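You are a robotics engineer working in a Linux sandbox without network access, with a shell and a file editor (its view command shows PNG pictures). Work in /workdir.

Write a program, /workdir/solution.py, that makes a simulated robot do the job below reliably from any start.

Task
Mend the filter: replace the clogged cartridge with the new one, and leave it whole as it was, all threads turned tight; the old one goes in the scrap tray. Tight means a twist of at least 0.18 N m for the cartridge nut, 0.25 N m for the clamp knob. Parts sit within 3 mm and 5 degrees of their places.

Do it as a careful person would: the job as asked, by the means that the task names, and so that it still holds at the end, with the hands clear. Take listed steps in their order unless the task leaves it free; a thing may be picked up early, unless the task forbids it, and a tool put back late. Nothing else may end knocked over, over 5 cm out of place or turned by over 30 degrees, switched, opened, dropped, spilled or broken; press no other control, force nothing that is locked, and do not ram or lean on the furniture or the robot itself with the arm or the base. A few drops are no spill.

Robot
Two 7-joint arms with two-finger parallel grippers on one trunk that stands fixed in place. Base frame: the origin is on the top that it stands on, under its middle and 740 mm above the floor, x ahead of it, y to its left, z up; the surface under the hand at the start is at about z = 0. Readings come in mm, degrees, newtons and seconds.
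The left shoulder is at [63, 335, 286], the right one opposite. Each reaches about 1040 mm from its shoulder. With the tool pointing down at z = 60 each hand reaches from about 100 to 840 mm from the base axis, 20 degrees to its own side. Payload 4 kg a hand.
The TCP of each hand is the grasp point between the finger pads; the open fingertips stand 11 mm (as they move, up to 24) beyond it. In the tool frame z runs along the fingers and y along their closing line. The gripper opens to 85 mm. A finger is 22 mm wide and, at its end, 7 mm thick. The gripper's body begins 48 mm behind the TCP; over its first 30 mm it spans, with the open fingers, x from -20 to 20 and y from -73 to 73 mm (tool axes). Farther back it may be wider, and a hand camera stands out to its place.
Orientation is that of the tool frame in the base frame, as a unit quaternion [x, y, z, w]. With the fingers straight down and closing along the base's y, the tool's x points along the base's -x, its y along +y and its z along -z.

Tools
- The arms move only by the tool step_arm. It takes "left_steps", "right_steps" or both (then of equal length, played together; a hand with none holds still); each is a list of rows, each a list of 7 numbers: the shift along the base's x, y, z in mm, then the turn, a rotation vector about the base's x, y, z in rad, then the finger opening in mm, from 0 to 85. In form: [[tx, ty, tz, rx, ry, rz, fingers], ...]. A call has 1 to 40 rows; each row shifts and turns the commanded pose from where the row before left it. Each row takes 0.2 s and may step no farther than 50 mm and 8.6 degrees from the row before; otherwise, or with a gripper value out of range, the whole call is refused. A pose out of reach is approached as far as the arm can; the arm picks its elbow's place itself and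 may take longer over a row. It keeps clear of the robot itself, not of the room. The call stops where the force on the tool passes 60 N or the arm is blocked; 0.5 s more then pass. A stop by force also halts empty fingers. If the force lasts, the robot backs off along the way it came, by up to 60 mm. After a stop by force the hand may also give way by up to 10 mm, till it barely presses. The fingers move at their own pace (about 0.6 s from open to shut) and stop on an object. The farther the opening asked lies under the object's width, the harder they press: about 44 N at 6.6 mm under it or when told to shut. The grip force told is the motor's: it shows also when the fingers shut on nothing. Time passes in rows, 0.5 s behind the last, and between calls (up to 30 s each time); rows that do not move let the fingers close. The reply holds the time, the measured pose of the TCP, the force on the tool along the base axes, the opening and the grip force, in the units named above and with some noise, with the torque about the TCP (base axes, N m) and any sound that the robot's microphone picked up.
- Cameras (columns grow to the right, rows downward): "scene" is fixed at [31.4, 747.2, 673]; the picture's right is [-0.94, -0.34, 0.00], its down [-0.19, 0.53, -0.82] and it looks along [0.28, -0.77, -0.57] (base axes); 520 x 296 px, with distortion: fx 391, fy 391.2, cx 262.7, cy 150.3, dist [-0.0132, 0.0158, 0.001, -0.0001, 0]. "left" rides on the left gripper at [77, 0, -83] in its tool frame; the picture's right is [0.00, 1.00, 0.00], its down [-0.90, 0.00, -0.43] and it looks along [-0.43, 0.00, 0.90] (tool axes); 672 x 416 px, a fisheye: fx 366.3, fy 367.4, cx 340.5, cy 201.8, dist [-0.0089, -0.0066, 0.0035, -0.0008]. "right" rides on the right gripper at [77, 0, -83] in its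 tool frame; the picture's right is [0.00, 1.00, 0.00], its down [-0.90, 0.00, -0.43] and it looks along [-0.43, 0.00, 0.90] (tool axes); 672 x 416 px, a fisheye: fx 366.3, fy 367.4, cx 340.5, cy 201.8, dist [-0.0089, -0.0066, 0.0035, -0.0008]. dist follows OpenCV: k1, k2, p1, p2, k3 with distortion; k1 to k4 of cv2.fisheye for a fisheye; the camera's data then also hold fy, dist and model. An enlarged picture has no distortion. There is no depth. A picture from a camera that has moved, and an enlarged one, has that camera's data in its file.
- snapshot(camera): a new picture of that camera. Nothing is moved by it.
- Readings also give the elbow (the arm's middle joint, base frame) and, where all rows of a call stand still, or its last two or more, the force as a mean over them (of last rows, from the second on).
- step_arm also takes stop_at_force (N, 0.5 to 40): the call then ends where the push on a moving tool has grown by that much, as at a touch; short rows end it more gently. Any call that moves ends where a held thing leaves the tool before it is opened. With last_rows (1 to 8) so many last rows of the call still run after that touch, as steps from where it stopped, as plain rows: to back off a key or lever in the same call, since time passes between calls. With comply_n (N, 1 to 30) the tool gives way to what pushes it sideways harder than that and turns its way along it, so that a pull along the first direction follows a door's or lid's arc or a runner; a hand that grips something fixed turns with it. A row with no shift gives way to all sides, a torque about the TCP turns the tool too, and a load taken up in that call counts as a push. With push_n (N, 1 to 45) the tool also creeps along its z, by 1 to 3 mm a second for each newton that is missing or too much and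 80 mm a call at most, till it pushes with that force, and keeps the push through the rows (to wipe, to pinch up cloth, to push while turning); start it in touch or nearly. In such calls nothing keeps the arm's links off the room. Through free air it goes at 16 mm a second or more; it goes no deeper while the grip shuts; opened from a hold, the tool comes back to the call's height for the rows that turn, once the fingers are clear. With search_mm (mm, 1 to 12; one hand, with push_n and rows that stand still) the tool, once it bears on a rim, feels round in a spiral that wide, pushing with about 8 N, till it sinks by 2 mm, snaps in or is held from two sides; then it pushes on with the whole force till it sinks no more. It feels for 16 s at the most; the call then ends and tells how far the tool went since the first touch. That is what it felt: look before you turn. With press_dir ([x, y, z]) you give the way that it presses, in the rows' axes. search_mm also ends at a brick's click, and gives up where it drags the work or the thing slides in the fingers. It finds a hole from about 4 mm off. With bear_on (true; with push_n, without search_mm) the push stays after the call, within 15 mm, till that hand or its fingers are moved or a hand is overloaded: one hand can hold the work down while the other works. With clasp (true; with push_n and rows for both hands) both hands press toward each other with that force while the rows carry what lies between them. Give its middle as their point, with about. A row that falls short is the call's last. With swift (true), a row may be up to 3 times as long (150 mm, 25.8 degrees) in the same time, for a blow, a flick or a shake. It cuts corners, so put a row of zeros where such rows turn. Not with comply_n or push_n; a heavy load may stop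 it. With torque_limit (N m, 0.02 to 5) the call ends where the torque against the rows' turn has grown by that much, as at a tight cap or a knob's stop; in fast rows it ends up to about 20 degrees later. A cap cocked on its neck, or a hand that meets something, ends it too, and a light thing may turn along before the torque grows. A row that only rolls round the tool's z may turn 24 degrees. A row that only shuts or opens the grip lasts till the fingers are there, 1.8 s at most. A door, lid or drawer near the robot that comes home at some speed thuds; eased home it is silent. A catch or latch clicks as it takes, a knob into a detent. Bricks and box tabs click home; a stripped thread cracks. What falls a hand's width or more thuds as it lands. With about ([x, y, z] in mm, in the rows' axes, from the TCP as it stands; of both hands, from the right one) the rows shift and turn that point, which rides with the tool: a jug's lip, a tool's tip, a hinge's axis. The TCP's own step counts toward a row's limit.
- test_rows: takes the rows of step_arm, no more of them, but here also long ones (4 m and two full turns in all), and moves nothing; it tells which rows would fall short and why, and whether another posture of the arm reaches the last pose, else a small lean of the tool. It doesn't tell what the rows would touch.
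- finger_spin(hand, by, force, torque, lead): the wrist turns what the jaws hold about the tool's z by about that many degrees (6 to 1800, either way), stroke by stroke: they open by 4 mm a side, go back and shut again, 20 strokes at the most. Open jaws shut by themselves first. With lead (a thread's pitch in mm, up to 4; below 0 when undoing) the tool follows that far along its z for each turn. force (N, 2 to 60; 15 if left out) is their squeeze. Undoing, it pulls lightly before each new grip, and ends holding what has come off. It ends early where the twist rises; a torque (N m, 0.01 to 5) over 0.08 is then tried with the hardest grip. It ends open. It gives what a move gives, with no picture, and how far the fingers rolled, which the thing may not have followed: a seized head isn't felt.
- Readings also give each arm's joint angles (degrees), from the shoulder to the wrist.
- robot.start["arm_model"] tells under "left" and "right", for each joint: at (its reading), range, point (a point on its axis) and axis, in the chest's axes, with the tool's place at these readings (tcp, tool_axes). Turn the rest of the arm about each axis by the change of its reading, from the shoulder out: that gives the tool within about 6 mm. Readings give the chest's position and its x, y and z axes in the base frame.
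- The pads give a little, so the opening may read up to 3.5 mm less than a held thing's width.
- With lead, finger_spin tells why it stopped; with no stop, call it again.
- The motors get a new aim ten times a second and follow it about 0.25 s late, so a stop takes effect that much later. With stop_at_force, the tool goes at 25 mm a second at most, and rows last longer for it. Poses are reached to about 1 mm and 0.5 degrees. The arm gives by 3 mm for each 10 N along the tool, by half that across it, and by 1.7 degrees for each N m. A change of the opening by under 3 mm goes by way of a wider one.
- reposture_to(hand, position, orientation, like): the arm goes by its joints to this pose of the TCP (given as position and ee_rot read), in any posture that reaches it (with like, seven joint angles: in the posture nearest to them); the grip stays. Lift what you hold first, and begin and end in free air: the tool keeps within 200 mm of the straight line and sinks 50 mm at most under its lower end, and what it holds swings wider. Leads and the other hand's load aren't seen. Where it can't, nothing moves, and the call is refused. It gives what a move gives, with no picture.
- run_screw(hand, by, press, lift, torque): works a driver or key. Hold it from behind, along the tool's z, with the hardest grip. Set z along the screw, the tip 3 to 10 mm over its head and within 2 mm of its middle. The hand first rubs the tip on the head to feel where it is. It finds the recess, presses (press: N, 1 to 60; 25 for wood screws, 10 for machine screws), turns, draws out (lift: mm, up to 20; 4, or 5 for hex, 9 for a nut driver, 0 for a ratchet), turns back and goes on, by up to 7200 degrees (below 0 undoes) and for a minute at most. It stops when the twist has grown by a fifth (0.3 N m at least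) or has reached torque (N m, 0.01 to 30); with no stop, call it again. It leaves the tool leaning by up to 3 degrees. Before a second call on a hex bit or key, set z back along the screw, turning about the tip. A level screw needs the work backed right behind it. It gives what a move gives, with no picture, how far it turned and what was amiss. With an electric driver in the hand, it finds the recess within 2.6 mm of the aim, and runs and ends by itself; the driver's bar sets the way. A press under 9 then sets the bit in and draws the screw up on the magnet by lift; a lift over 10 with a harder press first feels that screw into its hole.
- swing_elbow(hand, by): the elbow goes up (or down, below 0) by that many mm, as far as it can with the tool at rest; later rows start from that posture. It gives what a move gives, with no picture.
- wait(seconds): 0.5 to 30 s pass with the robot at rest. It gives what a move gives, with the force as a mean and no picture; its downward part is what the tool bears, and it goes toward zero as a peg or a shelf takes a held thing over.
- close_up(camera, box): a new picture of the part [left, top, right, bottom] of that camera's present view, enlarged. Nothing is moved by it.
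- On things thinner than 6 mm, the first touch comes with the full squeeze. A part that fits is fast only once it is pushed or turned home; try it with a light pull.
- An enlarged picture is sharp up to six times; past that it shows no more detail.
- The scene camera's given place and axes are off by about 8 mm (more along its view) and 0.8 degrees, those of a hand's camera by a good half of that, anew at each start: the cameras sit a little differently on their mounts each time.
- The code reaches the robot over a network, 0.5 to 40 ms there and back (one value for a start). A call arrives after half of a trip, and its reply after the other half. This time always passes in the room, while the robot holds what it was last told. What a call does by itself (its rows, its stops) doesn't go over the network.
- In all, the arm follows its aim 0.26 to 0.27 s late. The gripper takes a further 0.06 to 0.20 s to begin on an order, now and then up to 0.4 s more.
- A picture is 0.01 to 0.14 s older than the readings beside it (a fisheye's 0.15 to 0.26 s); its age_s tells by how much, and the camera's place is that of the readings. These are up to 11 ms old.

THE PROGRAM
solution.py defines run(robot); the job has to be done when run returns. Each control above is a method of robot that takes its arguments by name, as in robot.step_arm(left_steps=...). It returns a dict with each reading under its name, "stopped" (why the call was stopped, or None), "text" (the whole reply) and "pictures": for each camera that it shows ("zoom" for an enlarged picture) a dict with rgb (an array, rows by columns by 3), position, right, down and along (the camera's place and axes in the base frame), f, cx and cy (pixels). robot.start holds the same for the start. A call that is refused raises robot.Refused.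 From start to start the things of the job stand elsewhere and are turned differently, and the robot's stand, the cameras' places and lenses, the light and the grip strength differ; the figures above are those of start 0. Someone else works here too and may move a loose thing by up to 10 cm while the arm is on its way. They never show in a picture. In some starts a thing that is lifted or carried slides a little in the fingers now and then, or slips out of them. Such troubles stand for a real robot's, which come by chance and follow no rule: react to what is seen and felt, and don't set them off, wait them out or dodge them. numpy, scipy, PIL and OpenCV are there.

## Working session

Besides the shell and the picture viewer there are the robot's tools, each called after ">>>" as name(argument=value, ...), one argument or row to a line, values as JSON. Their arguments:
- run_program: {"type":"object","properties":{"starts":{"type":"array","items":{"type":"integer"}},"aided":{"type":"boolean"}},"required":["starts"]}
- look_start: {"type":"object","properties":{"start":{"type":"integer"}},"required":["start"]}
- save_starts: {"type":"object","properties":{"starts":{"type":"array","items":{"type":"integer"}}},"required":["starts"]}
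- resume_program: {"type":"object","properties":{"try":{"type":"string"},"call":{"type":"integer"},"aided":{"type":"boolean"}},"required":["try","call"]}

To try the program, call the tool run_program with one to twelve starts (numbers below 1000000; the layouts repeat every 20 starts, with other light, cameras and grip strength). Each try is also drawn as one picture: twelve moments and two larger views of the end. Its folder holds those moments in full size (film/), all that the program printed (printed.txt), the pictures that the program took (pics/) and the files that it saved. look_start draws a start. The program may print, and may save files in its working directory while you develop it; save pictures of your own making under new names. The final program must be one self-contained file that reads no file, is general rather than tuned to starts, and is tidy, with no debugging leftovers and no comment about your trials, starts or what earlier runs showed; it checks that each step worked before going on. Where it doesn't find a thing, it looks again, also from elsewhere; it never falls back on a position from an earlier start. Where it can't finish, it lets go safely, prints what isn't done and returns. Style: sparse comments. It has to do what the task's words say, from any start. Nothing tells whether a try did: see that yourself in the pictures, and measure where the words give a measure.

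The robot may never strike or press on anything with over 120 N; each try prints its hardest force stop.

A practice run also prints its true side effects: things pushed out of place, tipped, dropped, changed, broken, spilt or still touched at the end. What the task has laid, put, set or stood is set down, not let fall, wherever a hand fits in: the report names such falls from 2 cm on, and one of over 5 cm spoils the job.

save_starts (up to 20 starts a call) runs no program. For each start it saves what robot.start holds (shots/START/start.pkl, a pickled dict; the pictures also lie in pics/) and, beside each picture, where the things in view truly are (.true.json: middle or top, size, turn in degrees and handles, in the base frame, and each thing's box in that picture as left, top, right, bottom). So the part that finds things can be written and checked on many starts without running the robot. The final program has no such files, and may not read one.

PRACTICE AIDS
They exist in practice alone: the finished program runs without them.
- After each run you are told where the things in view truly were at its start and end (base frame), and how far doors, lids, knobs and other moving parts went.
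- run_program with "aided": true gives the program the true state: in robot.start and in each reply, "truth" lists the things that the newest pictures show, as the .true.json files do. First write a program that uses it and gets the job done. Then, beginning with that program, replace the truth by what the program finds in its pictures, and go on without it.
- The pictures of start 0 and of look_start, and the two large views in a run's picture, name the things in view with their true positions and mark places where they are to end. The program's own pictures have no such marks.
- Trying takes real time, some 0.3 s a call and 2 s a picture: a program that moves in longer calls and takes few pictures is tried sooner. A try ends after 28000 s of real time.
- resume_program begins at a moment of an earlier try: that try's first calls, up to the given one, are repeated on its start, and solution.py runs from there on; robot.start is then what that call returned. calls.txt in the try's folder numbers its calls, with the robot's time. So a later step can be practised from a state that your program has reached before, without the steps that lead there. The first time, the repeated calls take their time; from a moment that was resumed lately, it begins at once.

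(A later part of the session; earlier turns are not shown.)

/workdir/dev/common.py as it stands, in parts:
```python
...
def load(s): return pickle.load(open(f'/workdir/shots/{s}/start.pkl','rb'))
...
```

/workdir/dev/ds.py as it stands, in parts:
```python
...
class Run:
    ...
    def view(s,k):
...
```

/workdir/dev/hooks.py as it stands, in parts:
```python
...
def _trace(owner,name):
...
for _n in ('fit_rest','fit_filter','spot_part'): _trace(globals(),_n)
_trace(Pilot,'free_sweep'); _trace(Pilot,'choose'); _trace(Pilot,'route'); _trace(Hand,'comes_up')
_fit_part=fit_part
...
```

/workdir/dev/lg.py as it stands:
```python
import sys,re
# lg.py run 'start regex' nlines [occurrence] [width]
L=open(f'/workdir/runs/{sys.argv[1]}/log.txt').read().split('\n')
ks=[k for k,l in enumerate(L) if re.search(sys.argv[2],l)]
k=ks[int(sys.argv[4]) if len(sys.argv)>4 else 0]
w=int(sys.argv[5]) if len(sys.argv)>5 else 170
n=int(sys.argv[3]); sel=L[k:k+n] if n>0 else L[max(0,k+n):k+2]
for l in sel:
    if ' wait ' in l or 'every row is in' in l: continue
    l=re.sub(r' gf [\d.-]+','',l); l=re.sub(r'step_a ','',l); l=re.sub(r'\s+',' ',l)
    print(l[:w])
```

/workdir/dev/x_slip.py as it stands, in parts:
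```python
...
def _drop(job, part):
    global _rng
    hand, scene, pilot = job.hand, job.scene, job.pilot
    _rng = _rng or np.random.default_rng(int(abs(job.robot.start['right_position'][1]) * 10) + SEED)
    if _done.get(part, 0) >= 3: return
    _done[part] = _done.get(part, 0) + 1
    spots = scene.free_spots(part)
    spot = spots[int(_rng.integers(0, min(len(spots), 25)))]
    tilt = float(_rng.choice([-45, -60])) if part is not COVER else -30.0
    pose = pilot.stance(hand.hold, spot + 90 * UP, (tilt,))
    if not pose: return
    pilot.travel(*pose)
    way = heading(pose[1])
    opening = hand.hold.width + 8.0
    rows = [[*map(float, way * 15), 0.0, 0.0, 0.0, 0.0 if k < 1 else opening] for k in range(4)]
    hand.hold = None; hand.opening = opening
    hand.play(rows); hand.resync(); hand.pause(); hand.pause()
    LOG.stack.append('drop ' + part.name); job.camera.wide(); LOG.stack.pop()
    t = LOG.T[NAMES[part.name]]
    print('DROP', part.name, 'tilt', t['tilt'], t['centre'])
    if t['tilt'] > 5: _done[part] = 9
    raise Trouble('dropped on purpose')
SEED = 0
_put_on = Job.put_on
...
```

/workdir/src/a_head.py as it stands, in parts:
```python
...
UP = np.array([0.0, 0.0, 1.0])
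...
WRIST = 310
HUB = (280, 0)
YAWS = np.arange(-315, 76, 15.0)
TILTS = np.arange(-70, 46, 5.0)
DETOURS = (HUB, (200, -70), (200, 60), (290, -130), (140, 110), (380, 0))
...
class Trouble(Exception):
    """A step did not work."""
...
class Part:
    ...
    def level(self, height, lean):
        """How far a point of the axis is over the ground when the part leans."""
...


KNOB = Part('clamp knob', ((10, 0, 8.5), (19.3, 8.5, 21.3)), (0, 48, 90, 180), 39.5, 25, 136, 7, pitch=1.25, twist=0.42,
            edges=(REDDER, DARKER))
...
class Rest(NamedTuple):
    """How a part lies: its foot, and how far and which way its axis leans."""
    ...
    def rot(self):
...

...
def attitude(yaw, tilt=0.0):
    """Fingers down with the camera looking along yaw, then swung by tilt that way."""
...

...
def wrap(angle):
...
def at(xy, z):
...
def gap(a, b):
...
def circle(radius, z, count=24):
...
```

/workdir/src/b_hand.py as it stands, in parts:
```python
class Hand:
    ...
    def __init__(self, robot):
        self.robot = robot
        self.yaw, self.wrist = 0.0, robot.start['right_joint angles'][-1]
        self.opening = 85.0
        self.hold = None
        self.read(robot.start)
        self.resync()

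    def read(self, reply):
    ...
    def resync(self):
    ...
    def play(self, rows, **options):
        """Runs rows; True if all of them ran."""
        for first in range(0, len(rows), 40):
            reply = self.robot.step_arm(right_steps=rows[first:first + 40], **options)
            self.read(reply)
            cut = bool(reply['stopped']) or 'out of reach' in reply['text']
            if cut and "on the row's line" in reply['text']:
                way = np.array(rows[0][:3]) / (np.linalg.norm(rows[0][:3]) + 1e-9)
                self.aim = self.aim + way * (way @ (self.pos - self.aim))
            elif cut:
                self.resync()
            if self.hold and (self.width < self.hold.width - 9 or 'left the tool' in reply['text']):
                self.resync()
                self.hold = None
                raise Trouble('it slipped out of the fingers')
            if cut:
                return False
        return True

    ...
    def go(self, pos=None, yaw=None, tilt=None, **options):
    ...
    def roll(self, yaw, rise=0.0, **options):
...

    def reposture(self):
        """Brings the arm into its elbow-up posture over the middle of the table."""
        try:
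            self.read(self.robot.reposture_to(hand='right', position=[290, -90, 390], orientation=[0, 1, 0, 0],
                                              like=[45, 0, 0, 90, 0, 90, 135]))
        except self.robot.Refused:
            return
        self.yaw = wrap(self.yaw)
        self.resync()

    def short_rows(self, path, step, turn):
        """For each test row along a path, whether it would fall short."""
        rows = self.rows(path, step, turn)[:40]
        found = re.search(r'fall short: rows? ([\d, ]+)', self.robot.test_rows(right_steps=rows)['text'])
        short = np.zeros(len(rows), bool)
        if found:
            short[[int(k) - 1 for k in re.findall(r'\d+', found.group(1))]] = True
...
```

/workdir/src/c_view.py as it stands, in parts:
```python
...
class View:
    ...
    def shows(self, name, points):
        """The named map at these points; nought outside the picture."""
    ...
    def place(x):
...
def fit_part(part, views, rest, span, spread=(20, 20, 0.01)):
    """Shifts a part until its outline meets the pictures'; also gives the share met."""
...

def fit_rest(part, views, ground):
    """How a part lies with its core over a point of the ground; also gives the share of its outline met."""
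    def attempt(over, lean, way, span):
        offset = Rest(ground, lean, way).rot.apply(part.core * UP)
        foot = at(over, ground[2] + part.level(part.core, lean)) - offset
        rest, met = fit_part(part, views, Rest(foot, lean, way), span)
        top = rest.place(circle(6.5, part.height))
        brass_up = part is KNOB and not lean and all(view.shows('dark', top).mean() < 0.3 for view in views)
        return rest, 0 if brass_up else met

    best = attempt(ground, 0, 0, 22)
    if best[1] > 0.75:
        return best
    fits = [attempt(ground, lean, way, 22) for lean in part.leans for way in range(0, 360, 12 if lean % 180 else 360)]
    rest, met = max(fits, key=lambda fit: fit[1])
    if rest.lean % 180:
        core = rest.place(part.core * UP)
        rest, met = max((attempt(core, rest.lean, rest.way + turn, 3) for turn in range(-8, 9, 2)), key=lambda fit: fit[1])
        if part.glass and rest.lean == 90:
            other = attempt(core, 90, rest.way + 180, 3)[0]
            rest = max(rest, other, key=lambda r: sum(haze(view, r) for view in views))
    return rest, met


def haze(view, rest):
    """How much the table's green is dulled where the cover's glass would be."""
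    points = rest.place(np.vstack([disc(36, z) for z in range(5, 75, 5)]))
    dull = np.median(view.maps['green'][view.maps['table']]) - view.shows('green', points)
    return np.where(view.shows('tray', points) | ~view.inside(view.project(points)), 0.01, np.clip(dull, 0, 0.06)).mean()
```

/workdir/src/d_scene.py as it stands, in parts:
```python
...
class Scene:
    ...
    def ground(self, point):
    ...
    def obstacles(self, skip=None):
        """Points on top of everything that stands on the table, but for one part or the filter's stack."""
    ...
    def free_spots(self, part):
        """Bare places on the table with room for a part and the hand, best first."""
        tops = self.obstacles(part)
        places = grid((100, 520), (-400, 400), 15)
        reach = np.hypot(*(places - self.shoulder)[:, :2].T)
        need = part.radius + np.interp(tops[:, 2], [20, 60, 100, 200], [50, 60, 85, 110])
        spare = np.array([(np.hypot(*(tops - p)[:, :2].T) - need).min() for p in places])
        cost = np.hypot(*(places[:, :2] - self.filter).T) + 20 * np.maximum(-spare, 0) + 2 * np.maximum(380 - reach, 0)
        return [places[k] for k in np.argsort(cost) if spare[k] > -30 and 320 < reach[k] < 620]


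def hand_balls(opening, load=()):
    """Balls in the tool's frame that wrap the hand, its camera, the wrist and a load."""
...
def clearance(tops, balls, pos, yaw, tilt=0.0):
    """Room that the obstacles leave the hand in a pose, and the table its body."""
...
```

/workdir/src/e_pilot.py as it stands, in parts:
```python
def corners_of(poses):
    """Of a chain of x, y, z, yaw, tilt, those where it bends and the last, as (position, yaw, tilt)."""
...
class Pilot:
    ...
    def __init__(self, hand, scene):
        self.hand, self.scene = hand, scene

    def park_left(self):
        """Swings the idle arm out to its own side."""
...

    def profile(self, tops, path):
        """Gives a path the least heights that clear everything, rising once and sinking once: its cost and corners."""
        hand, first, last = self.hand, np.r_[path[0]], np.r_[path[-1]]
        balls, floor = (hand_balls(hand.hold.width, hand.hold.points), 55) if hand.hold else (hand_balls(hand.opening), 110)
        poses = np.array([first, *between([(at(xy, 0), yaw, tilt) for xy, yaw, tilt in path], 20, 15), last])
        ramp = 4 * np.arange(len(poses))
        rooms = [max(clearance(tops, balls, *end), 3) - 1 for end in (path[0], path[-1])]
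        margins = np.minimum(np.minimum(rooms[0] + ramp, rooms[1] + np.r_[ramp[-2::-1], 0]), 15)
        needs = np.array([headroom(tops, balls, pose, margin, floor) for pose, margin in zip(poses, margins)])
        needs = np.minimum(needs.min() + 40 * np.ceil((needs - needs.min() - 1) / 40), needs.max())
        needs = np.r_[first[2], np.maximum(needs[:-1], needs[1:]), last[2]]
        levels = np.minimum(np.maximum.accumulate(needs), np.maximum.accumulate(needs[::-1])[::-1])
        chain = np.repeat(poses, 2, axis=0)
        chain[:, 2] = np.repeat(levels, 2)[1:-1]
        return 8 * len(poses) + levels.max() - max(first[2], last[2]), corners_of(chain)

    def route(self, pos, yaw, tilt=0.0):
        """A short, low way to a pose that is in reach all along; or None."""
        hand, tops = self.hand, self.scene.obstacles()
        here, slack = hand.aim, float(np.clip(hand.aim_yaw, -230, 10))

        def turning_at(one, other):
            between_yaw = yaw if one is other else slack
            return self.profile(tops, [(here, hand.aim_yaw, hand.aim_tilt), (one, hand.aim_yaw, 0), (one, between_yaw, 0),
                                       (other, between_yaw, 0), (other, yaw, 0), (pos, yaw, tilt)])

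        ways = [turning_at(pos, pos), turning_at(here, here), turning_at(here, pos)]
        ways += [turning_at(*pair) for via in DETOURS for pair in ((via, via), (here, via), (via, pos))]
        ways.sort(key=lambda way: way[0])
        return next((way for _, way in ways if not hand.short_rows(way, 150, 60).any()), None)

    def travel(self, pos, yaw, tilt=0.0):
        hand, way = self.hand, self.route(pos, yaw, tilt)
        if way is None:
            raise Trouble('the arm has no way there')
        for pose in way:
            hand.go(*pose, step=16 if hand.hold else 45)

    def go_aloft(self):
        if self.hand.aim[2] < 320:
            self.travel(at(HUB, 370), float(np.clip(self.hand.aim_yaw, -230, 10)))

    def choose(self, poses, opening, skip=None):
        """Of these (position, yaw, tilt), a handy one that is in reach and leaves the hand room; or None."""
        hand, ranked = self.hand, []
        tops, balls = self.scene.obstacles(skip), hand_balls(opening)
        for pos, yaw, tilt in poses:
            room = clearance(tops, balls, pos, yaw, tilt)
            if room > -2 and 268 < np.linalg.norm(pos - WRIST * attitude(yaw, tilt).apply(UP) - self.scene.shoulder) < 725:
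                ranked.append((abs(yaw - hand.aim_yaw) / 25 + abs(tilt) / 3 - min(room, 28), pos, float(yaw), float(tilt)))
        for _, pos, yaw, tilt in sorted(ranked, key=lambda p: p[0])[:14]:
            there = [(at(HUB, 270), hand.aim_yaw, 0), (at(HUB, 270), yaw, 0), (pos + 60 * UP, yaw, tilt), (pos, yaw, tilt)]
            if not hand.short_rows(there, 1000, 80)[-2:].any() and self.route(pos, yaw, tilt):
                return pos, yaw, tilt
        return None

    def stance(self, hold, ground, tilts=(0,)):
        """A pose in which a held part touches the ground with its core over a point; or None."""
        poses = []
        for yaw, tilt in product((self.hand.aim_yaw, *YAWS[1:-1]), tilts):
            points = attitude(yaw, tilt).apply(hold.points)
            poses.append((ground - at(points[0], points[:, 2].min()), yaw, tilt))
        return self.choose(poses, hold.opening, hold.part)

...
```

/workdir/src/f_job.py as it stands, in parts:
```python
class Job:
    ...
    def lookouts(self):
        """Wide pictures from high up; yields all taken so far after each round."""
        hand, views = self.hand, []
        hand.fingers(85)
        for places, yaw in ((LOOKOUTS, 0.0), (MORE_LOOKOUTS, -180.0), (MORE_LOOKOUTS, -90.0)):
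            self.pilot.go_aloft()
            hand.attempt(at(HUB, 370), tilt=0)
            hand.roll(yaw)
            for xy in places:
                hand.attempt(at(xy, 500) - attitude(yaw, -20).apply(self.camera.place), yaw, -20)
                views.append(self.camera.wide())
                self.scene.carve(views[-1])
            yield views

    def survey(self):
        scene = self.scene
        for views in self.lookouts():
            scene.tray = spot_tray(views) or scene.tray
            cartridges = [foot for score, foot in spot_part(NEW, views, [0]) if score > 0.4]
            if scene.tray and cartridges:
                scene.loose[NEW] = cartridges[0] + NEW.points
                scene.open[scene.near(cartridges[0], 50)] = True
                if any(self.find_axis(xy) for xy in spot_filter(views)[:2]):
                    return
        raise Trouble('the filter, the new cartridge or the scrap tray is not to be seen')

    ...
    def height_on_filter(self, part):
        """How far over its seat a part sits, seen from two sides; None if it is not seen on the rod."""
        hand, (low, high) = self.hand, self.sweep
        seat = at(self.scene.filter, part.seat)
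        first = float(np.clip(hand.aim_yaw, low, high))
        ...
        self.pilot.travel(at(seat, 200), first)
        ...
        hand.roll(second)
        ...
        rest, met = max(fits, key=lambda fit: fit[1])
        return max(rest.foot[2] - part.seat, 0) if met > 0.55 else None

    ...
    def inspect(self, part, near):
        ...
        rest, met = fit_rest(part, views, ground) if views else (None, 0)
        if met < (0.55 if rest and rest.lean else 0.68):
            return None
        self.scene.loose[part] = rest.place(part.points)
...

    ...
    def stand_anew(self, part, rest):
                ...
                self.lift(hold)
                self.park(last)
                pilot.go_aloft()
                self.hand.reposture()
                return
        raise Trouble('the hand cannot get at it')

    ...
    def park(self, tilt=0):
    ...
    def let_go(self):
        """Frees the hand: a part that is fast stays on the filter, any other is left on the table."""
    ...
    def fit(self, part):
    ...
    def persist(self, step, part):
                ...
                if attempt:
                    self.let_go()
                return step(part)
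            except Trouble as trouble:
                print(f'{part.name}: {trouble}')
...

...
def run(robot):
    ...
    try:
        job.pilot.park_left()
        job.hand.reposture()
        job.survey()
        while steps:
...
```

```bash
cd /workdir && python - <<'EOF'
def sub(path, old, new):
    s=open(path).read(); assert s.count(old)==1,(path,old,s.count(old)); open(path,'w').write(s.replace(old,new))
def cut(path, a, b, new):
    s=open(path).read(); i=s.index(a); j=s.index(b,i) if b else len(s); open(path,'w').write(s[:i]+new+s[j:])
a='src/a_head.py'
sub(a,"((10, 0, 8.5), (19.3, 8.5, 21.3)), (0, 48, 90, 180)","((10, 0, 8.5), (19.2, 8.7, 21)), (0, 43, 90, 180)")
sub(a,"HUB = (280, 0)\n","HUB = (280, 0)\nALOFT = np.array([290.0, -90.0, 390.0])\n")
c='src/c_view.py'
cut(c,'def fit_rest','def haze','''def fit_rest(part, views, ground):
    """How a part lies with its core over a point of the ground; also gives the share of its outline met."""
    def attempt(over, lean, way, span):
        offset = Rest(ground, lean, way).rot.apply(part.core * UP)
        foot = at(over, ground[2] + part.level(part.core, lean)) - offset
        rest, met = fit_part(part, views, Rest(foot, lean, wrap(way)), span)
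        top = rest.place(circle(6.5, part.height))
        brass_up = part is KNOB and not lean and all(view.shows('dark', top).mean() < 0.3 for view in views)
        return rest, 0 if brass_up else met

    def best(over, stands, span):
        return max((attempt(over, lean, way, span) for lean, way in stands), key=lambda fit: fit[1])

    rest, met = attempt(ground, 0, 0, 22)
    if met < 0.75:
        rest, met = best(ground, [(lean, way) for lean in part.leans for way in range(0, 360, 12 if lean % 180 else 360)], 22)
    if rest.lean % 180:
        fits = [best(rest.place(part.core * UP), product([rest.lean], rest.way + flip + np.arange(-8, 9, 2)), 3)
                for flip in ((0, 180) if rest.lean == 90 else (0,))]
        return max(fits, key=lambda fit: sum(haze(view, fit[0]) for view in views) if part.glass else fit[1])
    return rest, met


''')
b='src/b_hand.py'
sub(b,"            cut = bool(reply['stopped']) or 'out of reach' in reply['text']\n","            self.fell_short = 'out of reach' in reply['text']\n            cut = bool(reply['stopped']) or self.fell_short\n")
sub(b,"        self.hold = None\n        self.read(robot.start)","        self.hold = None\n        self.fell_short = False\n        self.read(robot.start)")
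cut(b,'    def reposture',None,'''    def reposture(self):
        """Brings the arm into its elbow-up posture over the middle of the table."""
        with suppress(self.robot.Refused):
            self.read(self.robot.reposture_to(hand='right', position=ALOFT.tolist(), orientation=[0, 1, 0, 0],
                                              like=[45, 0, 0, 90, 0, 90, 135]))
            self.yaw = wrap(self.yaw)
            self.resync()

    def short_rows(self, path, step, turn):
        """For each test row along a path, whether it would fall short."""
        rows = self.rows(path, step, turn)
        if len(rows) > 40 and turn < 80:
            return self.short_rows(path, 1.3 * step, 1.3 * turn)
        found = re.search(r'fall short: rows? ([\\d, ]+)', self.robot.test_rows(right_steps=rows[:40])['text'])
        return np.isin(np.arange(len(rows)) + 1, [int(k) for k in re.findall(r'\\d+', found.group(1) if found else '')])
''')
d='src/d_scene.py'
sub(d,"cost = np.hypot(*(places[:, :2] - self.filter).T) + 20 * np.maximum(-spare, 0) + 2 * np.maximum(380 - reach, 0)",
      "cost = np.hypot(*(places[:, :2] - self.filter).T) + 8 * np.maximum(-spare, 0) + 2 * np.maximum(abs(reach - 440) - 60, 0)")
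e='src/e_pilot.py'
sub(e,"        self.hand, self.scene = hand, scene\n","        self.hand, self.scene = hand, scene\n        self.missed = []   # poses that the arm failed to get to\n")
sub(e,'''    def profile(self, tops, path):''','''    def strain(self, pos, yaw):
        """By how many degrees a yaw lies beyond the wrist's easy range at a place."""
        x, y, _ = pos - self.scene.shoulder
        return max(abs(yaw + 180 - np.degrees(np.arctan2(y, x))) - 165, 0)

    def profile(self, tops, path):''')
sub(e,"        return 8 * len(poses) + levels.max() - max(first[2], last[2]), corners_of(chain)","        return levels.max() + sum(8 + self.strain(pose[:3], pose[3]) for pose in poses), corners_of(chain)")
cut(e,'    def route(','    def stance','''    def route(self, pos, yaw, tilt=0.0):
        """A short, low way to a pose that is in reach all along; or None."""
        hand, tops = self.hand, self.scene.obstacles()

        def turning_at(one, other):
            middle = yaw if one is other else np.clip(hand.aim_yaw, *EASY_YAWS)
            return self.profile(tops, [(hand.aim, hand.aim_yaw, hand.aim_tilt), (one, hand.aim_yaw, 0), (one, middle, 0),
                                       (other, middle, 0), (other, yaw, 0), (pos, yaw, tilt)])

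        ways = [turning_at(pos, pos), turning_at(hand.aim, hand.aim), turning_at(hand.aim, pos)]
        ways += [turning_at(*pair) for via in DETOURS for pair in ((via, via), (hand.aim, via), (via, pos))]
        ways.sort(key=lambda way: way[0])
        return next((way for _, way in ways if not hand.short_rows(way, 30, 10).any()), None)

    def travel(self, pos, yaw, tilt=0.0):
        hand = self.hand
        for _ in range(3):
            way = self.route(pos, yaw, tilt)
            if way and all(hand.attempt(*pose, step=16 if hand.hold else 45) for pose in way):
                return
            if not way or not hand.fell_short:
                break
        self.missed.append((pos, yaw, tilt))
        raise Trouble('the arm did not get through')

    def go_aloft(self):
        """Goes high over the middle of the table, and into the arm's usual posture."""
        hand = self.hand
        for yaw in (np.clip(hand.aim_yaw, *EASY_YAWS), *(hand.aim_yaw + np.array([0, -90, 90]))):
            with suppress(Trouble):
                if hand.aim[2] < 320:
                    self.travel(ALOFT, yaw)
                return hand.reposture()
        raise Trouble('the arm has no way up')

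    def choose(self, poses, opening, skip=None):
        """Of these (position, yaw, tilt), a handy one that is in reach and leaves the hand room; or None."""
        hand, ranked = self.hand, []
        tops, balls = self.scene.obstacles(skip), hand_balls(opening)
        for pos, yaw, tilt in poses:
            room, wrist = clearance(tops, balls, pos, yaw, tilt), pos - WRIST * attitude(yaw, tilt).apply(UP)
            missed = any(gap(pos, p) < 45 and abs(yaw - y) < 20 and abs(tilt - t) < 6 for p, y, t in self.missed)
            if room > -2 and 268 < np.linalg.norm(wrist - self.scene.shoulder) < 725 and not missed:
                cost = abs(yaw - hand.aim_yaw) / 25 + abs(tilt) / 3 + 2 * self.strain(wrist, yaw) - min(room, 28)
                ranked.append((cost, pos, yaw, tilt))
        for _, pos, yaw, tilt in sorted(ranked, key=lambda p: p[0])[:14]:
            there = [(at(HUB, 270), hand.aim_yaw, 0), (at(HUB, 270), yaw, 0), (pos + 60 * UP, yaw, tilt), (pos, yaw, tilt)]
            if not hand.short_rows(there, 1000, 80)[-2:].any() and self.route(pos, yaw, tilt):
                return pos, yaw, tilt
        return None

''')
sub(a,"TILTS = ","EASY_YAWS = (-240, -30)\nTILTS = ")
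f='src/f_job.py'
sub(f,'''            self.pilot.go_aloft()
            hand.attempt(at(HUB, 370), tilt=0)
            hand.roll(yaw)
''','''            self.pilot.go_aloft()
            hand.roll(yaw)
''')
sub(f,'''        self.pilot.go_aloft()
        hand.go(at(HUB, 330), tilt=0)
        hand.roll(-180)
''','''        self.pilot.go_aloft()
        hand.roll(-180)
''')
sub(f,"return max(rest.foot[2] - part.seat, 0) if met > 0.55 else None","return max(rest.foot[2] - part.seat, 0) if met > 0.55 and rest.foot[2] > part.seat - 4 else None")
sub(f,"        if met < (0.55 if rest and rest.lean else 0.68):\n","        if met < 0.6:\n")
sub(f,'''                self.park(last)
                pilot.go_aloft()
                self.hand.reposture()
                return
''','''                self.park(last)
                return pilot.go_aloft()
''')
sub(f,'''                    self.let_go()
                return step(part)''','''                    self.let_go()
                    self.pilot.go_aloft()
                return step(part)''')
sub(f,"        job.hand.reposture()\n","")
EOF
python - <<'EOF'
import sys; sys.path.insert(0,'/workdir/dev')
from common import *
print([round(load(s)['right_position'][2]) for s in range(20)])
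EOF
sed -i 's/^SEED = 0/SEED = 0\nPARTS = (NEW, NUT, COVER, KNOB)/; s/if _done.get(part, 0) >= 3: return/if _done.get(part, 0) >= 3 or part not in PARTS: return/; s/spot + 90 \* UP/spot + (90 if part is not NEW else 45) * UP/; s/\[-45, -60\]/[-45, -60] if part is not NEW else [-65]/' dev/x_slip.py; cat src/[a-f]_*.py dev/hooks.py dev/x_slip.py > solution.py; python -c "import solution"
```

```text
[373, 414, 375, 376, 369, 314, 338, 385, 426, 314, 360, 365, 410, 314, 313, 385, 374, 356, 314, 361]
```

```bash
cd /workdir && python - <<'EOF'
def sub(path, old, new):
    s=open(path).read(); assert s.count(old)==1,(path,old,s.count(old)); open(path,'w').write(s.replace(old,new))
sub('src/f_job.py','''        scene = self.scene
        for views in self.lookouts():
            scene.tray = spot_tray''','''        scene = self.scene
        self.hand.go(at(self.hand.aim, ALOFT[2]))
        for views in self.lookouts():
            scene.tray = spot_tray''')
sub('dev/hooks.py',"_trace(Pilot,'route');","_trace(Pilot,'route'); _trace(Pilot,'travel');")
EOF
cat src/[a-f]_*.py dev/hooks.py dev/x_slip.py > solution.py; python -c "import solution"
```

```text
(no output)
```

>>> run_program(
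  starts=[18,0,6,14],
  aided=true,
)

```text
start 18: the program ran to its end; ended at 1813 s after 1511 calls; force stops 0; side effects: none; picture: runs/018_start18/film.png
truly, at the start (base frame, mm): new cartridge middle [271.0, 35.0, 28.0], turned -57.0 degrees; filter cover middle [285.0, 200.0, 85.0], turned -90.0 degrees; cartridge nut middle [285.0, 200.0, 98.0], turned -90.0 degrees; clamp knob middle [285.0, 200.0, 147.0], turned -90.0 degrees; clogged cartridge middle [285.0, 200.0, 62.0], turned -90.0 degrees; scrap top [349.0, -158.0, 4.0], turned -93.0 degrees; scrap tray middle [349.0, -158.0, 20.0], turned -93.0 degrees; leaflet middle [587.0, 150.0, 133.0], turned -95.0 degrees
truly, at the end (base frame, mm): new cartridge middle [285.0, 200.0, 62.0], turned 37.0 degrees; filter cover middle [285.0, 200.0, 85.0], turned -90.0 degrees; cartridge nut middle [285.0, 200.0, 98.0], turned -162.0 degrees; clamp knob middle [285.0, 200.0, 147.0], turned -105.0 degrees; clogged cartridge middle [354.0, -162.0, 32.0], turned -135.0 degrees; scrap top [349.0, -159.0, 4.0], turned -93.0 degrees; scrap tray middle [349.0, -159.0, 20.0], turned -93.0 degrees
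DROP new cartridge tilt 90 [259.0, -57.0, 27.0]
new cartridge: dropped on purpose
DROP cartridge nut tilt 0 [343.0, 30.0, 9.0]
cartridge nut: dropped on purpose
DROP cartridge nut tilt 0 [262.0, 38.0, 9.0]
cartridge nut: dropped on purpose
DROP cartridge nut tilt 180 [244.0, 64.0, 9.0]
cartridge nut: dropped on purpose
DROP cover tilt 0 [370.0, -19.0, 51.0]
cover: dropped on purpose
DROP cover tilt 0 [247.0, 33.0, 51.0]
cover: dropped on purpose
DROP cover tilt 0 [318.0, 35.0, 51.0]
cover: dropped on purpose
DROP clamp knob tilt 171 [215.0, 161.0, 13.0]
clamp knob: dropped on purpose
clamp knob: the arm has no way up
The filter is mended.
t 1812.9 cpu 174

start 0: the program ran to its end; ended at 1589 s after 1147 calls; force stops 0; side effects: none; picture: runs/018_start0/film.png
truly, at the start (base frame, mm): new cartridge middle [217.0, 23.0, 28.0], turned 171.0 degrees; filter cover middle [285.0, 200.0, 85.0], turned -90.0 degrees; cartridge nut middle [285.0, 200.0, 98.0], turned -90.0 degrees; clamp knob middle [285.0, 200.0, 147.0], turned -90.0 degrees; clogged cartridge middle [285.0, 200.0, 62.0], turned -90.0 degrees; scrap top [328.0, -177.0, 4.0], turned -64.0 degrees; scrap tray middle [328.0, -177.0, 20.0], turned -64.0 degrees; leaflet middle [583.0, 206.0, 133.0], turned -83.0 degrees
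truly, at the end (base frame, mm): new cartridge middle [284.0, 200.0, 62.0], turned 75.0 degrees; filter cover middle [283.0, 203.0, 91.0], turned -75.0 degrees; cartridge nut middle [285.0, 200.0, 98.0], turned 30.0 degrees; clamp knob middle [141.0, 145.0, 11.0], turned -71.0 degrees; clogged cartridge middle [329.0, -176.0, 32.0], turned -90.0 degrees; scrap top [328.0, -177.0, 4.0], turned -64.0 degrees; scrap tray middle [328.0, -177.0, 20.0], turned -64.0 degrees
DROP new cartridge tilt 90 [469.0, -169.0, 27.0]
new cartridge: dropped on purpose
DROP cartridge nut tilt 0 [206.0, 22.0, 9.0]
cartridge nut: dropped on purpose
DROP cartridge nut tilt 0 [220.0, 106.0, 9.0]
cartridge nut: dropped on purpose
DROP cartridge nut tilt 0 [204.0, 36.0, 9.0]
cartridge nut: dropped on purpose
DROP cover tilt 0 [321.0, 35.0, 51.0]
cover: dropped on purpose
DROP cover tilt 0 [182.0, 97.0, 51.0]
cover: dropped on purpose
DROP cover tilt 5 [323.0, 90.0, 54.0]
cover: dropped on purpose
cover: it sits too high
cover: it sits too high
cover: it sits too high
cover: it sits too high
Stopped: the cover keeps giving trouble. Not done: fit the cover, fit the clamp knob
t 1588.7 cpu 113

start 6: the program ran to its end; ended at 1609 s after 1255 calls; force stops 0; side effects: none; picture: runs/018_start6/film.png
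truly, at the start (base frame, mm): new cartridge middle [357.0, 65.0, 28.0], turned 178.0 degrees; filter cover middle [285.0, 200.0, 85.0], turned -90.0 degrees; cartridge nut middle [285.0, 200.0, 98.0], turned -90.0 degrees; clamp knob middle [285.0, 200.0, 147.0], turned -90.0 degrees; clogged cartridge middle [285.0, 200.0, 62.0], turned -90.0 degrees; scrap top [178.0, -110.0, 4.0], turned -107.0 degrees; leaflet middle [563.0, 243.0, 133.0], turned -100.0 degrees; scrap tray middle [178.0, -110.0, 20.0], turned -107.0 degrees
truly, at the end (base frame, mm): new cartridge middle [285.0, 200.0, 62.0], turned 169.0 degrees; filter cover middle [285.0, 201.0, 85.0], turned -92.0 degrees; cartridge nut middle [285.0, 200.0, 98.0], turned 92.0 degrees; clamp knob middle [285.0, 200.0, 147.0], turned 119.0 degrees; clogged cartridge middle [195.0, -97.0, 32.0], turned -63.0 degrees; scrap top [183.0, -103.0, 4.0], turned -109.0 degrees; scrap tray middle [183.0, -103.0, 20.0], turned -109.0 degrees
DROP new cartridge tilt 90 [391.0, -113.0, 27.0]
new cartridge: dropped on purpose
DROP cartridge nut tilt 0 [402.0, -194.0, 9.0]
cartridge nut: dropped on purpose
DROP cartridge nut tilt 0 [376.0, -61.0, 9.0]
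cartridge nut: dropped on purpose
DROP cartridge nut tilt 0 [354.0, -3.0, 9.0]
cartridge nut: dropped on purpose
DROP cover tilt 0 [286.0, 35.0, 51.0]
cover: dropped on purpose
DROP cover tilt 0 [256.0, 60.0, 51.0]
cover: dropped on purpose
DROP cover tilt 0 [298.0, 81.0, 51.0]
cover: dropped on purpose
DROP clamp knob tilt 90 [281.0, -1.0, 20.0]
clamp knob: dropped on purpose
The filter is mended.
t 1609.0 cpu 132

start 14: the program ran to its end; ended at 1934 s after 1513 calls; force stops 0; side effects: none; picture: runs/018_start14/film.png
truly, at the start (base frame, mm): new cartridge middle [93.0, 152.0, 28.0], turned 104.0 degrees; filter cover middle [285.0, 200.0, 85.0], turned -90.0 degrees; cartridge nut middle [285.0, 200.0, 98.0], turned -90.0 degrees; clamp knob middle [285.0, 200.0, 147.0], turned -90.0 degrees; clogged cartridge middle [285.0, 200.0, 62.0], turned -90.0 degrees; scrap top [213.0, -146.0, 4.0], turned -126.0 degrees; leaflet middle [585.0, 293.0, 133.0], turned -101.0 degrees; scrap tray middle [213.0, -146.0, 20.0], turned -126.0 degrees
truly, at the end (base frame, mm): new cartridge middle [285.0, 200.0, 62.0], turned 153.0 degrees; filter cover middle [285.0, 201.0, 85.0], turned -148.0 degrees; cartridge nut middle [285.0, 200.0, 98.0], turned 8.0 degrees; clamp knob middle [285.0, 200.0, 147.0], turned -130.0 degrees; clogged cartridge middle [218.0, -138.0, 32.0], turned -75.0 degrees; scrap top [213.0, -146.0, 4.0], turned -126.0 degrees; scrap tray middle [213.0, -146.0, 20.0], turned -126.0 degrees
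new cartridge: it slipped out of the fingers
DROP new cartridge tilt 90 [419.0, -132.0, 27.0]
new cartridge: dropped on purpose
new cartridge: the fingers did not close on it
DROP cartridge nut tilt 0 [352.0, -56.0, 9.0]
cartridge nut: dropped on purpose
DROP cartridge nut tilt 0 [426.0, 66.0, 9.0]
cartridge nut: dropped on purpose
DROP cartridge nut tilt 0 [304.0, -36.0, 9.0]
cartridge nut: dropped on purpose
cover: it slipped out of the fingers
cover: it slipped out of the fingers
DROP cover tilt 0 [391.0, 34.0, 51.0]
cover: dropped on purpose
DROP cover tilt 0 [162.0, 108.0, 51.0]
cover: dropped on purpose
DROP clamp knob tilt 180 [306.0, 105.0, 11.0]
clamp knob: dropped on purpose
The filter is mended.
t 1934.1 cpu 201
```

```bash
cd /workdir && python dev/lg.py 018_start0 '> put_on cover' 46 0 250 | grep -v 'route\|test_rows\|travel' | cut -c1-330; python - <<'EOF'
import sys; sys.path.insert(0,'dev')
from ds import *
R=Run('018_start6'); last=None
for k,d in enumerate(R.D):
    t=next((t for t in d['truth'] or [] if t['name']=='scrap tray'),None)
    if t and t['centre']!=last: print(k,d['n'],d['tag'],t['centre']); last=t['centre']
    if t: prev=d['n']
EOF
```

```text
 > put_on cover
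989 2 1266.5 p [323.7, 84.8, 167.4] yaw -75.3 F [-0.9, 0.7, -0.9] T 0.02 w 35.1
990 2 1267.5 p [318.1, 101.5, 167.0] yaw -75.2 F [-0.7, -0.3, -1.9] T 0.01 w 35.1
991 5 1269.0 p [318.4, 101.1, 247.8] yaw -75.3 F [-0.2, 0.6, -1.3] T -0.01 w 35.1
992 2 1270.0 p [312.8, 117.4, 248.3] yaw -75.2 F [0.3, 1.0, -1.1] T -0.01 w 35.1
993 2 1270.9 p [313.5, 117.8, 271.2] yaw -75.3 F [0.0, -0.7, -0.7] T 0.03 w 35.1
994 6 1272.8 p [284.3, 200.6, 270.6] yaw -75.3 F [-0.4, 0.7, -1.2] T 0.03 w 35.1
995 1 1273.5 p [284.7, 200.4, 275.3] yaw -75.3 F [-0.4, 0.2, -0.9] T 0.0 w 35.1
996 2 1274.5 p [284.6, 200.4, 275.0] yaw -75.3 F [0.03, -0.12, -1.16] T -0.01 w 35.1
997 5 1276.0 p [284.1, 200.8, 257.8] yaw -75.2 F [-0.4, 0.2, -2.0] T 0.03 w 35.1
998 2 1277.0 p [284.3, 200.7, 258.1] yaw -75.3 F [0.32, 0.06, -1.32] T 0.02 w 35.1
999 2 1277.9 p [284.3, 199.7, 257.7] yaw -75.3 F [-0.4, 0.2, -1.6] T 0.0 w 35.1
1000 2 1278.9 p [285.4, 200.1, 257.4] yaw -75.3 F [-0.7, -1.1, -1.3] T -0.02 w 35.1
1001 2 1279.8 p [284.3, 199.9, 258.1] yaw -75.3 F [-0.4, 0.3, -0.7] T 0.0 w 35.1
1002 22 1283.6 p [284.4, 200.6, 200.4] yaw -75.3 F [0.4, 0.9, -0.7] T -0.01 w 35.1 stopped in row 17 (right hand): the force on the tool changed by as much as was asked; the commanded pose now lies on the row's line, as far along as the tool got
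1003 5 1289.0 p [285.7, 196.8, 149.0] yaw -74.8 F [0.14, -0.93, 2.3] T 0.02 w 35.1 the right tool went since the first touch: [1.6, -4.3, -51.3] stopped in row 5 (right hand): it sank and bears again, or is held from two sides; the commanded pose is 
1004 5 1296.8 p [285.0, 198.1, 149.0] yaw -74.7 F [-1.2, -0.57, 6.86] T 0.0 w 35.1 the right tool went since the first touch: [-0.5, 1.3, 0.4] stopped in row 5 (right hand): it sank and bears again, or is held from two sides; the commanded pose is no
1005 1 1297.9 p [285.1, 198.1, 148.9] yaw -74.7 F [-0.1, -0.03, -0.13] T -0.03 w 64.1
 > height_on_filter cover
1007 1 1299.0 p [285.6, 198.0, 168.0] yaw -74.7 F [-0.2, -0.6, 0.2] T -0.01 w 64.1
1008 1 1299.8 p [285.1, 200.2, 167.5] yaw -74.7 F [-0.3, 0.2, 0.2] T -0.03 w 64.1
1009 1 1300.5 p [285.5, 200.1, 200.7] yaw -74.7 F [0.9, 0.1, 0.3] T 0.01 w 64.1
1011 close_up 96 height_on_filter cover [([284.0, 202.0, 91.0], 4)]
1012 7 1305.0 p [284.6, 200.2, 200.4] yaw 135.3 F [0.5, 0.5, -0.1] T -0.02 w 64.1
1014 close_up 97 height_on_filter cover [([284.0, 202.0, 91.0], 4)]
 # fit_part cover (([284.42 199.56 40.37] 0.0 0.0) 0.92)
 # fit_part cover (([284.42 199.56 40.37] 0.0 0.0) 0.92)
 # height_on_filter cover = 6.37
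 ! fit it sits too high
 > let_go 
1016 7 1308.5 p [289.9, -88.3, 199.2] yaw 135.4 F [0.0, -0.6, 0.2] T -0.02 w 64.1
1017 5 1310.1 p [290.3, -88.7, 390.4] yaw 135.3 F [0.0, 0.0, 0.5] T -0.03 w 64.1
1018 repost 0 1319.8 p [289.8, -89.9, 389.7] yaw 0.0 F [-0.7, 0.2, -0.6] T 0.0 w 64.1
 > fit cover
 > locate cover
 > take_off cover
0 8 survey  [178.0, -110.0, 20.0]
110 1153 inspect clamp knob [183.0, -103.0, 20.0]
```

```bash
cd /workdir && grep -n -B400 -m1 'no way up' runs/018_start18/log.txt | grep -v 'test_rows\|# route\|# choose\| wait ' | tail -22 | cut -c1-260;  grep -B400 -m1 'no way up' runs/018_start18/log.txt | grep test_rows | tail -84 | awk 'NR%21==1' | cut -c1-200; echo; python dev/lg.py 018_start14 'did not close' -60 0 200 | grep -v 'route\|test_rows\|travel\|choose' | tail -16
```

```text
1831-1279 step_a 2 1592.0 p [167.6, 89.9, 34.8] yaw -60.0 F [-0.3, -0.6, 0.0] T -0.02 w 66.4 gf 0.0
1832-1280 step_a 2 1592.9 p [169.1, 90.1, 34.6] yaw -60.1 F [0.0, 0.1, 0.0] T 0.0 w 66.4 gf 0.0
1833-1281 step_a 2 1593.8 p [168.6, 89.3, 34.7] yaw -60.0 F [-0.3, 0.3, 0.0] T -0.01 w 66.4 gf 0.0
1834-  > lift [clamp knob w38.4 t25.0]
1835-1282 step_a 1 1595.5 p [167.6, 89.8, 34.6] yaw -60.0 F [0.0, -0.2, 0.1] T -0.03 w 39.8 gf 36.5
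1836-1283 step_a 4 1596.8 p [168.3, 88.9, 75.8] yaw -60.1 F [-0.3, -0.6, -0.7] T 0.0 w 39.8 gf 36.8
1837-  > park -65.0
1842-  > set_down ([179.11  79.65  22.26] -75.0 -65.0)
1845-1287 step_a 2 1598.8 p [168.7, 90.0, 96.0] yaw -60.1 F [-1.1, 0.5, 0.2] T 0.03 w 39.8 gf 36.4
1846-1288 step_a 4 1600.1 p [180.0, 79.5, 95.7] yaw -59.8 F [0.2, 1.0, 1.2] T 0.0 w 39.8 gf 36.5
1847-1289 step_a 1 1600.9 p [179.2, 80.9, 95.9] yaw -74.9 F [0.3, -0.2, -0.3] T -0.04 w 39.8 gf 36.5
1848-1290 step_a 9 1604.3 p [179.4, 80.5, 96.4] yaw -75.1 F [0.5, -0.9, -0.9] T -0.01 w 39.8 gf 37.0
1849-1291 step_a 2 1605.2 p [179.6, 80.1, 78.0] yaw -75.1 F [0.5, 0.3, 0.1] T -0.01 w 39.8 gf 36.8
1850-1292 step_a 16 1609.0 p [180.0, 79.9, 22.0] yaw -75.1 F [0.3, -1.4, 0.6] T -0.03 w 40.0 gf 36.0 stopped in row 16 (right hand): the force on the tool changed by as much as was asked; the commanded pose now lies on the row's line, as far along as the tool 
1851-1293 step_a 1 1610.2 p [179.9, 79.9, 21.9] yaw -75.1 F [0.34, 0.0, 0.09] T 0.03 w 66.9 gf 0.1
1852-1294 step_a 2 1611.1 p [190.8, 40.6, 42.4] yaw -75.1 F [0.3, 0.3, 0.1] T -0.01 w 66.9 gf 0.0
1853-1295 step_a 1 1611.8 p [190.7, 40.0, 87.7] yaw -75.0 F [-0.5, -0.4, 0.5] T -0.01 w 66.9 gf 0.1
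1875-  ! travel the arm did not get through
1897-  ! travel the arm did not get through
1919-  ! travel the arm did not get through
1941-  ! travel the arm did not get through
1942:  ! stand_anew the arm has no way up
1296 test_rows right hand would fall short: row 2 (row 2: joint 4 at its end (1 is at the shoulder); short by 19.0 mm and 0.0 degrees; another posture of the arm rea
1317 test_rows right hand would fall short: row 2 (row 2: joint 4 at its end (1 is at the shoulder); short by 19.0 mm and 0.0 degrees; another posture of the arm rea
1338 test_rows right hand would fall short: row 2 (row 2: joint 4 at its end (1 is at the shoulder); short by 19.0 mm and 0.0 degrees; another posture of the arm rea
1359 test_rows right hand would fall short: row 2 (row 2: joint 4 at its end (1 is at the shoulder); short by 19.0 mm and 0.0 degrees; another posture of the arm rea

 > stand_anew new cartridge ([ 428.97 -105.82 27. ] 90 -110)
 > reach_for [new cartridge w54 t-55.0] ([ 416.73 -139.44 27.74] -110 -55.0)
410 2 577.6 p [416.3, -135.0, 123.7] yaw -75.1 F [1.1, 0.3, -0.3] T 0.01 w 82.0
411 2 578.6 p [416.5, -133.6, 124.5] yaw -109.8 F [-0.8, -0.3, 0.2] T -0.02 w 82.0
412 4 579.9 p [411.0, -151.8, 123.7] yaw -109.7 F [0.1, -0.3, -0.5] T 0.01 w 82.0
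413 1 580.7 p [411.1, -152.0, 122.8] yaw -109.8 F [0.1, 0.6, 0.3] T -0.02 w 82.0
414 4 586.4 p [406.1, -170.6, 122.7] yaw -109.6 F [0.3, 0.8, 0.9] T 0.04 w 82.0
415 2 587.3 p [406.2, -169.6, 50.4] yaw -109.5 F [0.0, 0.0, 0.0] T 0.01 w 82.0
416 8 589.5 p [417.3, -139.5, 28.1] yaw -109.5 F [-0.1, -0.1, 0.2] T -0.02 w 82.0
417 2 590.4 p [417.2, -139.9, 28.2] yaw -109.5 F [-0.19, -0.15, 0.29] T 0.02 w 82.0
418 2 591.4 p [416.6, -138.9, 28.2] yaw -109.5 F [0.3, -0.2, 0.7] T 0.01 w 82.0
419 2 592.3 p [416.7, -139.0, 28.1] yaw -109.5 F [0.5, -0.4, 0.4] T -0.04 w 82.0
 > lift [new cartridge w54 t-55.0]
420 1 593.7 p [417.1, -139.3, 28.1] yaw -109.7 F [0.07, 0.02, -0.15] T 0.01 w 0.0
 ! lift the fingers did not close on it
 ! stand_anew the fingers did not close on it
```

```bash
cd /workdir && python - <<'EOF'
import sys; sys.path.insert(0,'dev')
from ds import *
R=Run('018_start6')
for k,d in enumerate(R.D):
    t=next((t for t in d['truth'] or [] if t['name']=='scrap tray'),None)
    if k>100: print(k,d['n'],d['tag'],t and t['centre'])
EOF
awk '/> stand_anew clamp/{f=1} f' runs/018_start6/log.txt | grep -v 'test_rows\|# route\|# choose\| wait \|travel' | head -40 | sed -E 's/ gf [0-9.]+//; s/step_a //' | cut -c1-150
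```

```text
101 1058 drop clamp knob [178.0, -110.0, 20.0]
102 1070 height_on_filter clamp knob [178.0, -110.0, 20.0]
103 1073 height_on_filter clamp knob [178.0, -110.0, 20.0]
104 1081 locate clamp knob [178.0, -110.0, 20.0]
105 1084 locate clamp knob [178.0, -110.0, 20.0]
106 1087 locate clamp knob None
107 1090 locate clamp knob None
108 1097 inspect clamp knob [178.0, -110.0, 20.0]
109 1103 inspect clamp knob [178.0, -110.0, 20.0]
110 1153 inspect clamp knob [183.0, -103.0, 20.0]
111 1159 inspect clamp knob [183.0, -103.0, 20.0]
112 1169 measure clamp knob [183.0, -103.0, 20.0]
113 1246 height_on_filter clamp knob [183.0, -103.0, 20.0]
114 1249 height_on_filter clamp knob [183.0, -103.0, 20.0]
  > stand_anew clamp knob ([277.6   10.22  19.2 ] 90 -74)
  > reach_for [clamp knob w38.4 t-40.0] ([285.29 -16.6   28.53] -74 -40.0)
1117 2 1410.7 p [277.0, -9.4, 128.2] yaw -75.0 F [0.0, 1.4, 0.0] T 0.01 w 66.4
1118 1 1411.5 p [277.8, -8.7, 127.9] yaw -74.1 F [-0.5, -0.2, 0.0] T -0.02 w 66.4
1119 5 1413.2 p [291.6, -41.6, 128.5] yaw -73.8 F [-0.3, -1.3, -0.9] T 0.0 w 66.4
1120 2 1414.2 p [291.7, -41.6, 59.8] yaw -73.7 F [-0.8, -0.6, -0.8] T 0.0 w 66.4
1121 8 1416.3 p [285.0, -16.4, 28.6] yaw -73.9 F [0.6, -0.1, -0.5] T 0.03 w 66.4
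1122 2 1417.3 p [284.9, -16.6, 28.7] yaw -73.9 F [-0.12, -0.09, -0.16] T 0.02 w 66.4
  > lift [clamp knob w38.4 t-40.0]
1123 1 1418.4 p [284.4, -16.6, 30.5] yaw -73.9 F [-0.84, 0.26, 3.96] T -0.08 w 39.7
1124 4 1419.8 p [285.0, -17.2, 69.3] yaw -73.8 F [-0.5, 0.4, -0.4] T 0.0 w 39.7
  > park 35.0
  > set_down ([304.56  48.54  31.95] 15.0 35.0)
1128 2 1422.0 p [285.5, -16.8, 92.6] yaw -73.9 F [0.2, 0.5, -1.1] T 0.01 w 39.7
1129 5 1423.7 p [279.6, -0.4, 92.5] yaw -74.1 F [0.2, 0.3, 0.1] T 0.01 w 39.7
1130 4 1425.6 p [279.2, -0.3, 92.1] yaw 15.1 F [-0.4, -0.1, -0.7] T -0.01 w 39.7
1131 5 1427.1 p [304.3, 48.8, 92.6] yaw 14.6 F [0.5, 0.6, -1.0] T -0.05 w 39.7
1132 1 1427.9 p [304.1, 48.8, 87.7] yaw 14.6 F [0.3, 0.1, -0.5] T -0.02 w 39.7
1133 16 1431.6 p [304.4, 48.2, 31.7] yaw 14.8 F [0.3, 0.2, 0.6] T 0.02 w 39.7 stopped in row 16 (right hand): the force on the tool changed by as much
1134 1 1432.6 p [304.4, 48.2, 31.7] yaw 14.8 F [0.14, 0.19, 0.12] T -0.03 w 66.3
1135 2 1435.7 p [278.5, 41.4, 68.9] yaw 14.8 F [0.2, 0.4, 0.3] T 0.03 w 66.3
1136 1 1436.6 p [278.8, 41.1, 113.8] yaw 14.6 F [0.7, 1.0, 0.0] T 0.0 w 66.3
1138 1 1437.7 p [278.8, 40.9, 126.6] yaw 14.6 F [-0.4, 1.2, 1.3] T 0.0 w 66.3
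1139 2 1438.9 p [283.1, -14.5, 127.2] yaw 15.0 F [-0.2, 0.0, -0.1] T 0.02 w 66.3
1140 1 1439.7 p [283.3, -14.6, 127.8] yaw 14.9 F [0.3, -0.8, 0.4] T 0.01 w 66.3
1141 3 1441.0 p [289.8, -90.7, 127.5] yaw 14.8 F [0.0, -1.4, -0.3] T 0.0 w 66.3
1142 2 1442.2 p [289.8, -90.6, 127.6] yaw -30.1 F [-1.4, 0.4, -0.9] T 0.0 w 66.3
1143 6 1444.0 p [287.9, -90.9, 389.0] yaw -29.9 F [1.1, -0.3, 0.7] T 0.02 w 66.3
1144 repost 0 1446.2 p [290.5, -89.9, 389.9] yaw -0.2 F [0.4, -0.9, -0.1] T -0.02 w 66.3
  > locate clamp knob
1145 1 1447.2 p [290.5, -89.9, 389.8] yaw -0.2 F [0.14, -0.06, 0.05] T 0.01 w 85.0
  > inspect clamp knob [309.78  49.61  16.9 ]
1149 5 1449.6 p [290.4, -89.1, 201.1] yaw -0.2 F [-0.4, 0.4, 0.1] T 0.0 w 85.0
1150 4 1450.9 p [308.3, 49.5, 200.7] yaw -0.2 F [0.4, -0.2, -0.1] T 0.03 w 85.0
1151 1 1451.7 p [309.0, 48.6, 200.9] yaw 0.2 F [-0.3, -0.2, 0.6] T 0.0 w 85.0
1153 close_up 110 inspect clamp knob [([306.0, 49.0, 11.0], 0)]
1157 4 1455.3 p [308.8, 49.5, 200.8] yaw -74.9 F [1.0, 0.4, 0.2] T 0.01 w 85.0
1159 close_up 111 inspect clamp knob [([306.0, 49.0, 11.0], 0)]
  # fit_rest clamp knob (v v) [309.78  49.6 = (([305.86  48.5    0.  ] 0 0) 0.85)
  # inspect clamp knob [309.78  49.61  16. = ([305.86  48.5    0.  ] 0 0)
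```

```bash
cd /workdir && cat > dev/t_twist.py <<'EOF'
import sys,re,glob
for n in sorted(sum((glob.glob(f'/workdir/runs/{p}_*') for p in sys.argv[1:]),[])):
    L=open(n+'/log.txt').read().split('\n'); out=[]
    for k,l in enumerate(L):
        if l.startswith('  > screw'):
            j=next(j for j in range(k+1,len(L)) if L[j].startswith(('  > height','  ! screw')))
            seg=[x for x in L[k:j] if ' step_a ' in x]
            i=max(i for i,x in enumerate(seg) if 'stopped' in x) if any('stopped' in x for x in seg) else 0
            T=[float(re.search(r' T (\S+)',x).group(1)) for x in seg[i:-1]]
            gf=re.search(r'gf (\S+)',seg[-2]).group(1); h=next((x.split('=')[1] for x in L[j:j+40] if x.startswith('  # height')),'?')
            out.append(f"{l.split()[-1]} gf{gf} n{len(T)} {T[-6:]} h{h}")
    hs=[(x.split()[2],x.split('=')[1]) for x in L if x.startswith('  # height') and 'None' not in x and ('cover' in x or 'new' in x)]
    print(n.split('/')[-1][:13],' | '.join(out),hs[-2:])
EOF
python dev/t_twist.py 016 017 018
```

```text
016_start10 nut gf33.9 n8 [0.19, 0.21, 0.19, 0.19, 0.32, 0.4] h 1.89 | knob gf33.7 n6 [-0.15, 0.16, 0.34, 0.12, 0.51, 0.57] h 0.15 [('new', ' 1.17'), ('cover', ' 0.92')]
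016_start15 nut gf42.4 n3 [-0.31, 0.34, 0.71] h 0.96 | knob gf39.9 n5 [-0.18, 0.28, 0.13, 0.43, 0.52] h 0 [('new', ' 0.36'), ('cover', ' 0')]
016_start2 nut gf28.5 n6 [0.0, 0.08, 0.16, 0.24, 0.34, 0.43] h 1.62 | knob gf29.1 n6 [-0.17, 0.13, 0.28, 0.3, 0.49, 0.5] h 0 [('new', ' 0.43'), ('cover', ' 0.69')]
016_start5 nut gf38.7 n4 [-0.23, 0.29, 0.39, 0.44] h 1.28 | knob gf37.8 n20 [-0.03, -0.17, 0.4, 0.34, 0.11, 0.47] h 0 [('new', ' 0.37'), ('cover', ' 0.44')]
017_start0 nut gf43.8 n6 [-0.04, 0.14, 0.22, 0.23, 0.43, 0.52] h 1.21 [('new', ' 1.22'), ('cover', ' 0.86')]
017_start14 nut gf36.6 n5 [-0.15, 0.24, 0.26, 0.41, 0.5] h 1.12 [('new', ' 0.89'), ('cover', ' 0.15')]
017_start18 nut gf37.0 n4 [-0.22, 0.29, 0.37, 0.44] h 0.91 [('new', ' 0.53'), ('cover', ' 0.71')]
017_start6  []
018_start0 nut gf43.9 n3 [-0.23, 0.34, 0.43] h 1.11 [('cover', ' 6.17'), ('cover', ' 6.03')]
018_start14 nut gf36.1 n8 [0.36, 0.26, 0.25, 0.16, 0.19, 0.38] h 1.06 | knob gf34.3 n10 [0.14, 0.24, 0.16, 0.41, 0.52, 0.49] h 0 [('new', ' 0.26'), ('cover', ' 0.42')]
018_start18 nut gf36.6 n6 [-0.07, 0.08, 0.13, 0.2, 0.32, 0.39] h 1.08 | knob gf37.2 n11 [0.44, 0.41, 0.1, 0.18, 0.24, 0.59] h 0 [('new', ' 0.78'), ('cover', ' 0.56')]
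018_start6 nut gf38.7 n3 [-0.16, 0.39, 0.62] h 0.94 | knob gf38.7 n7 [0.11, 0.39, 0.39, 0.42, 0.7, 0.7] h 0 [('new', ' 0.31'), ('cover', ' 0.44')]
```

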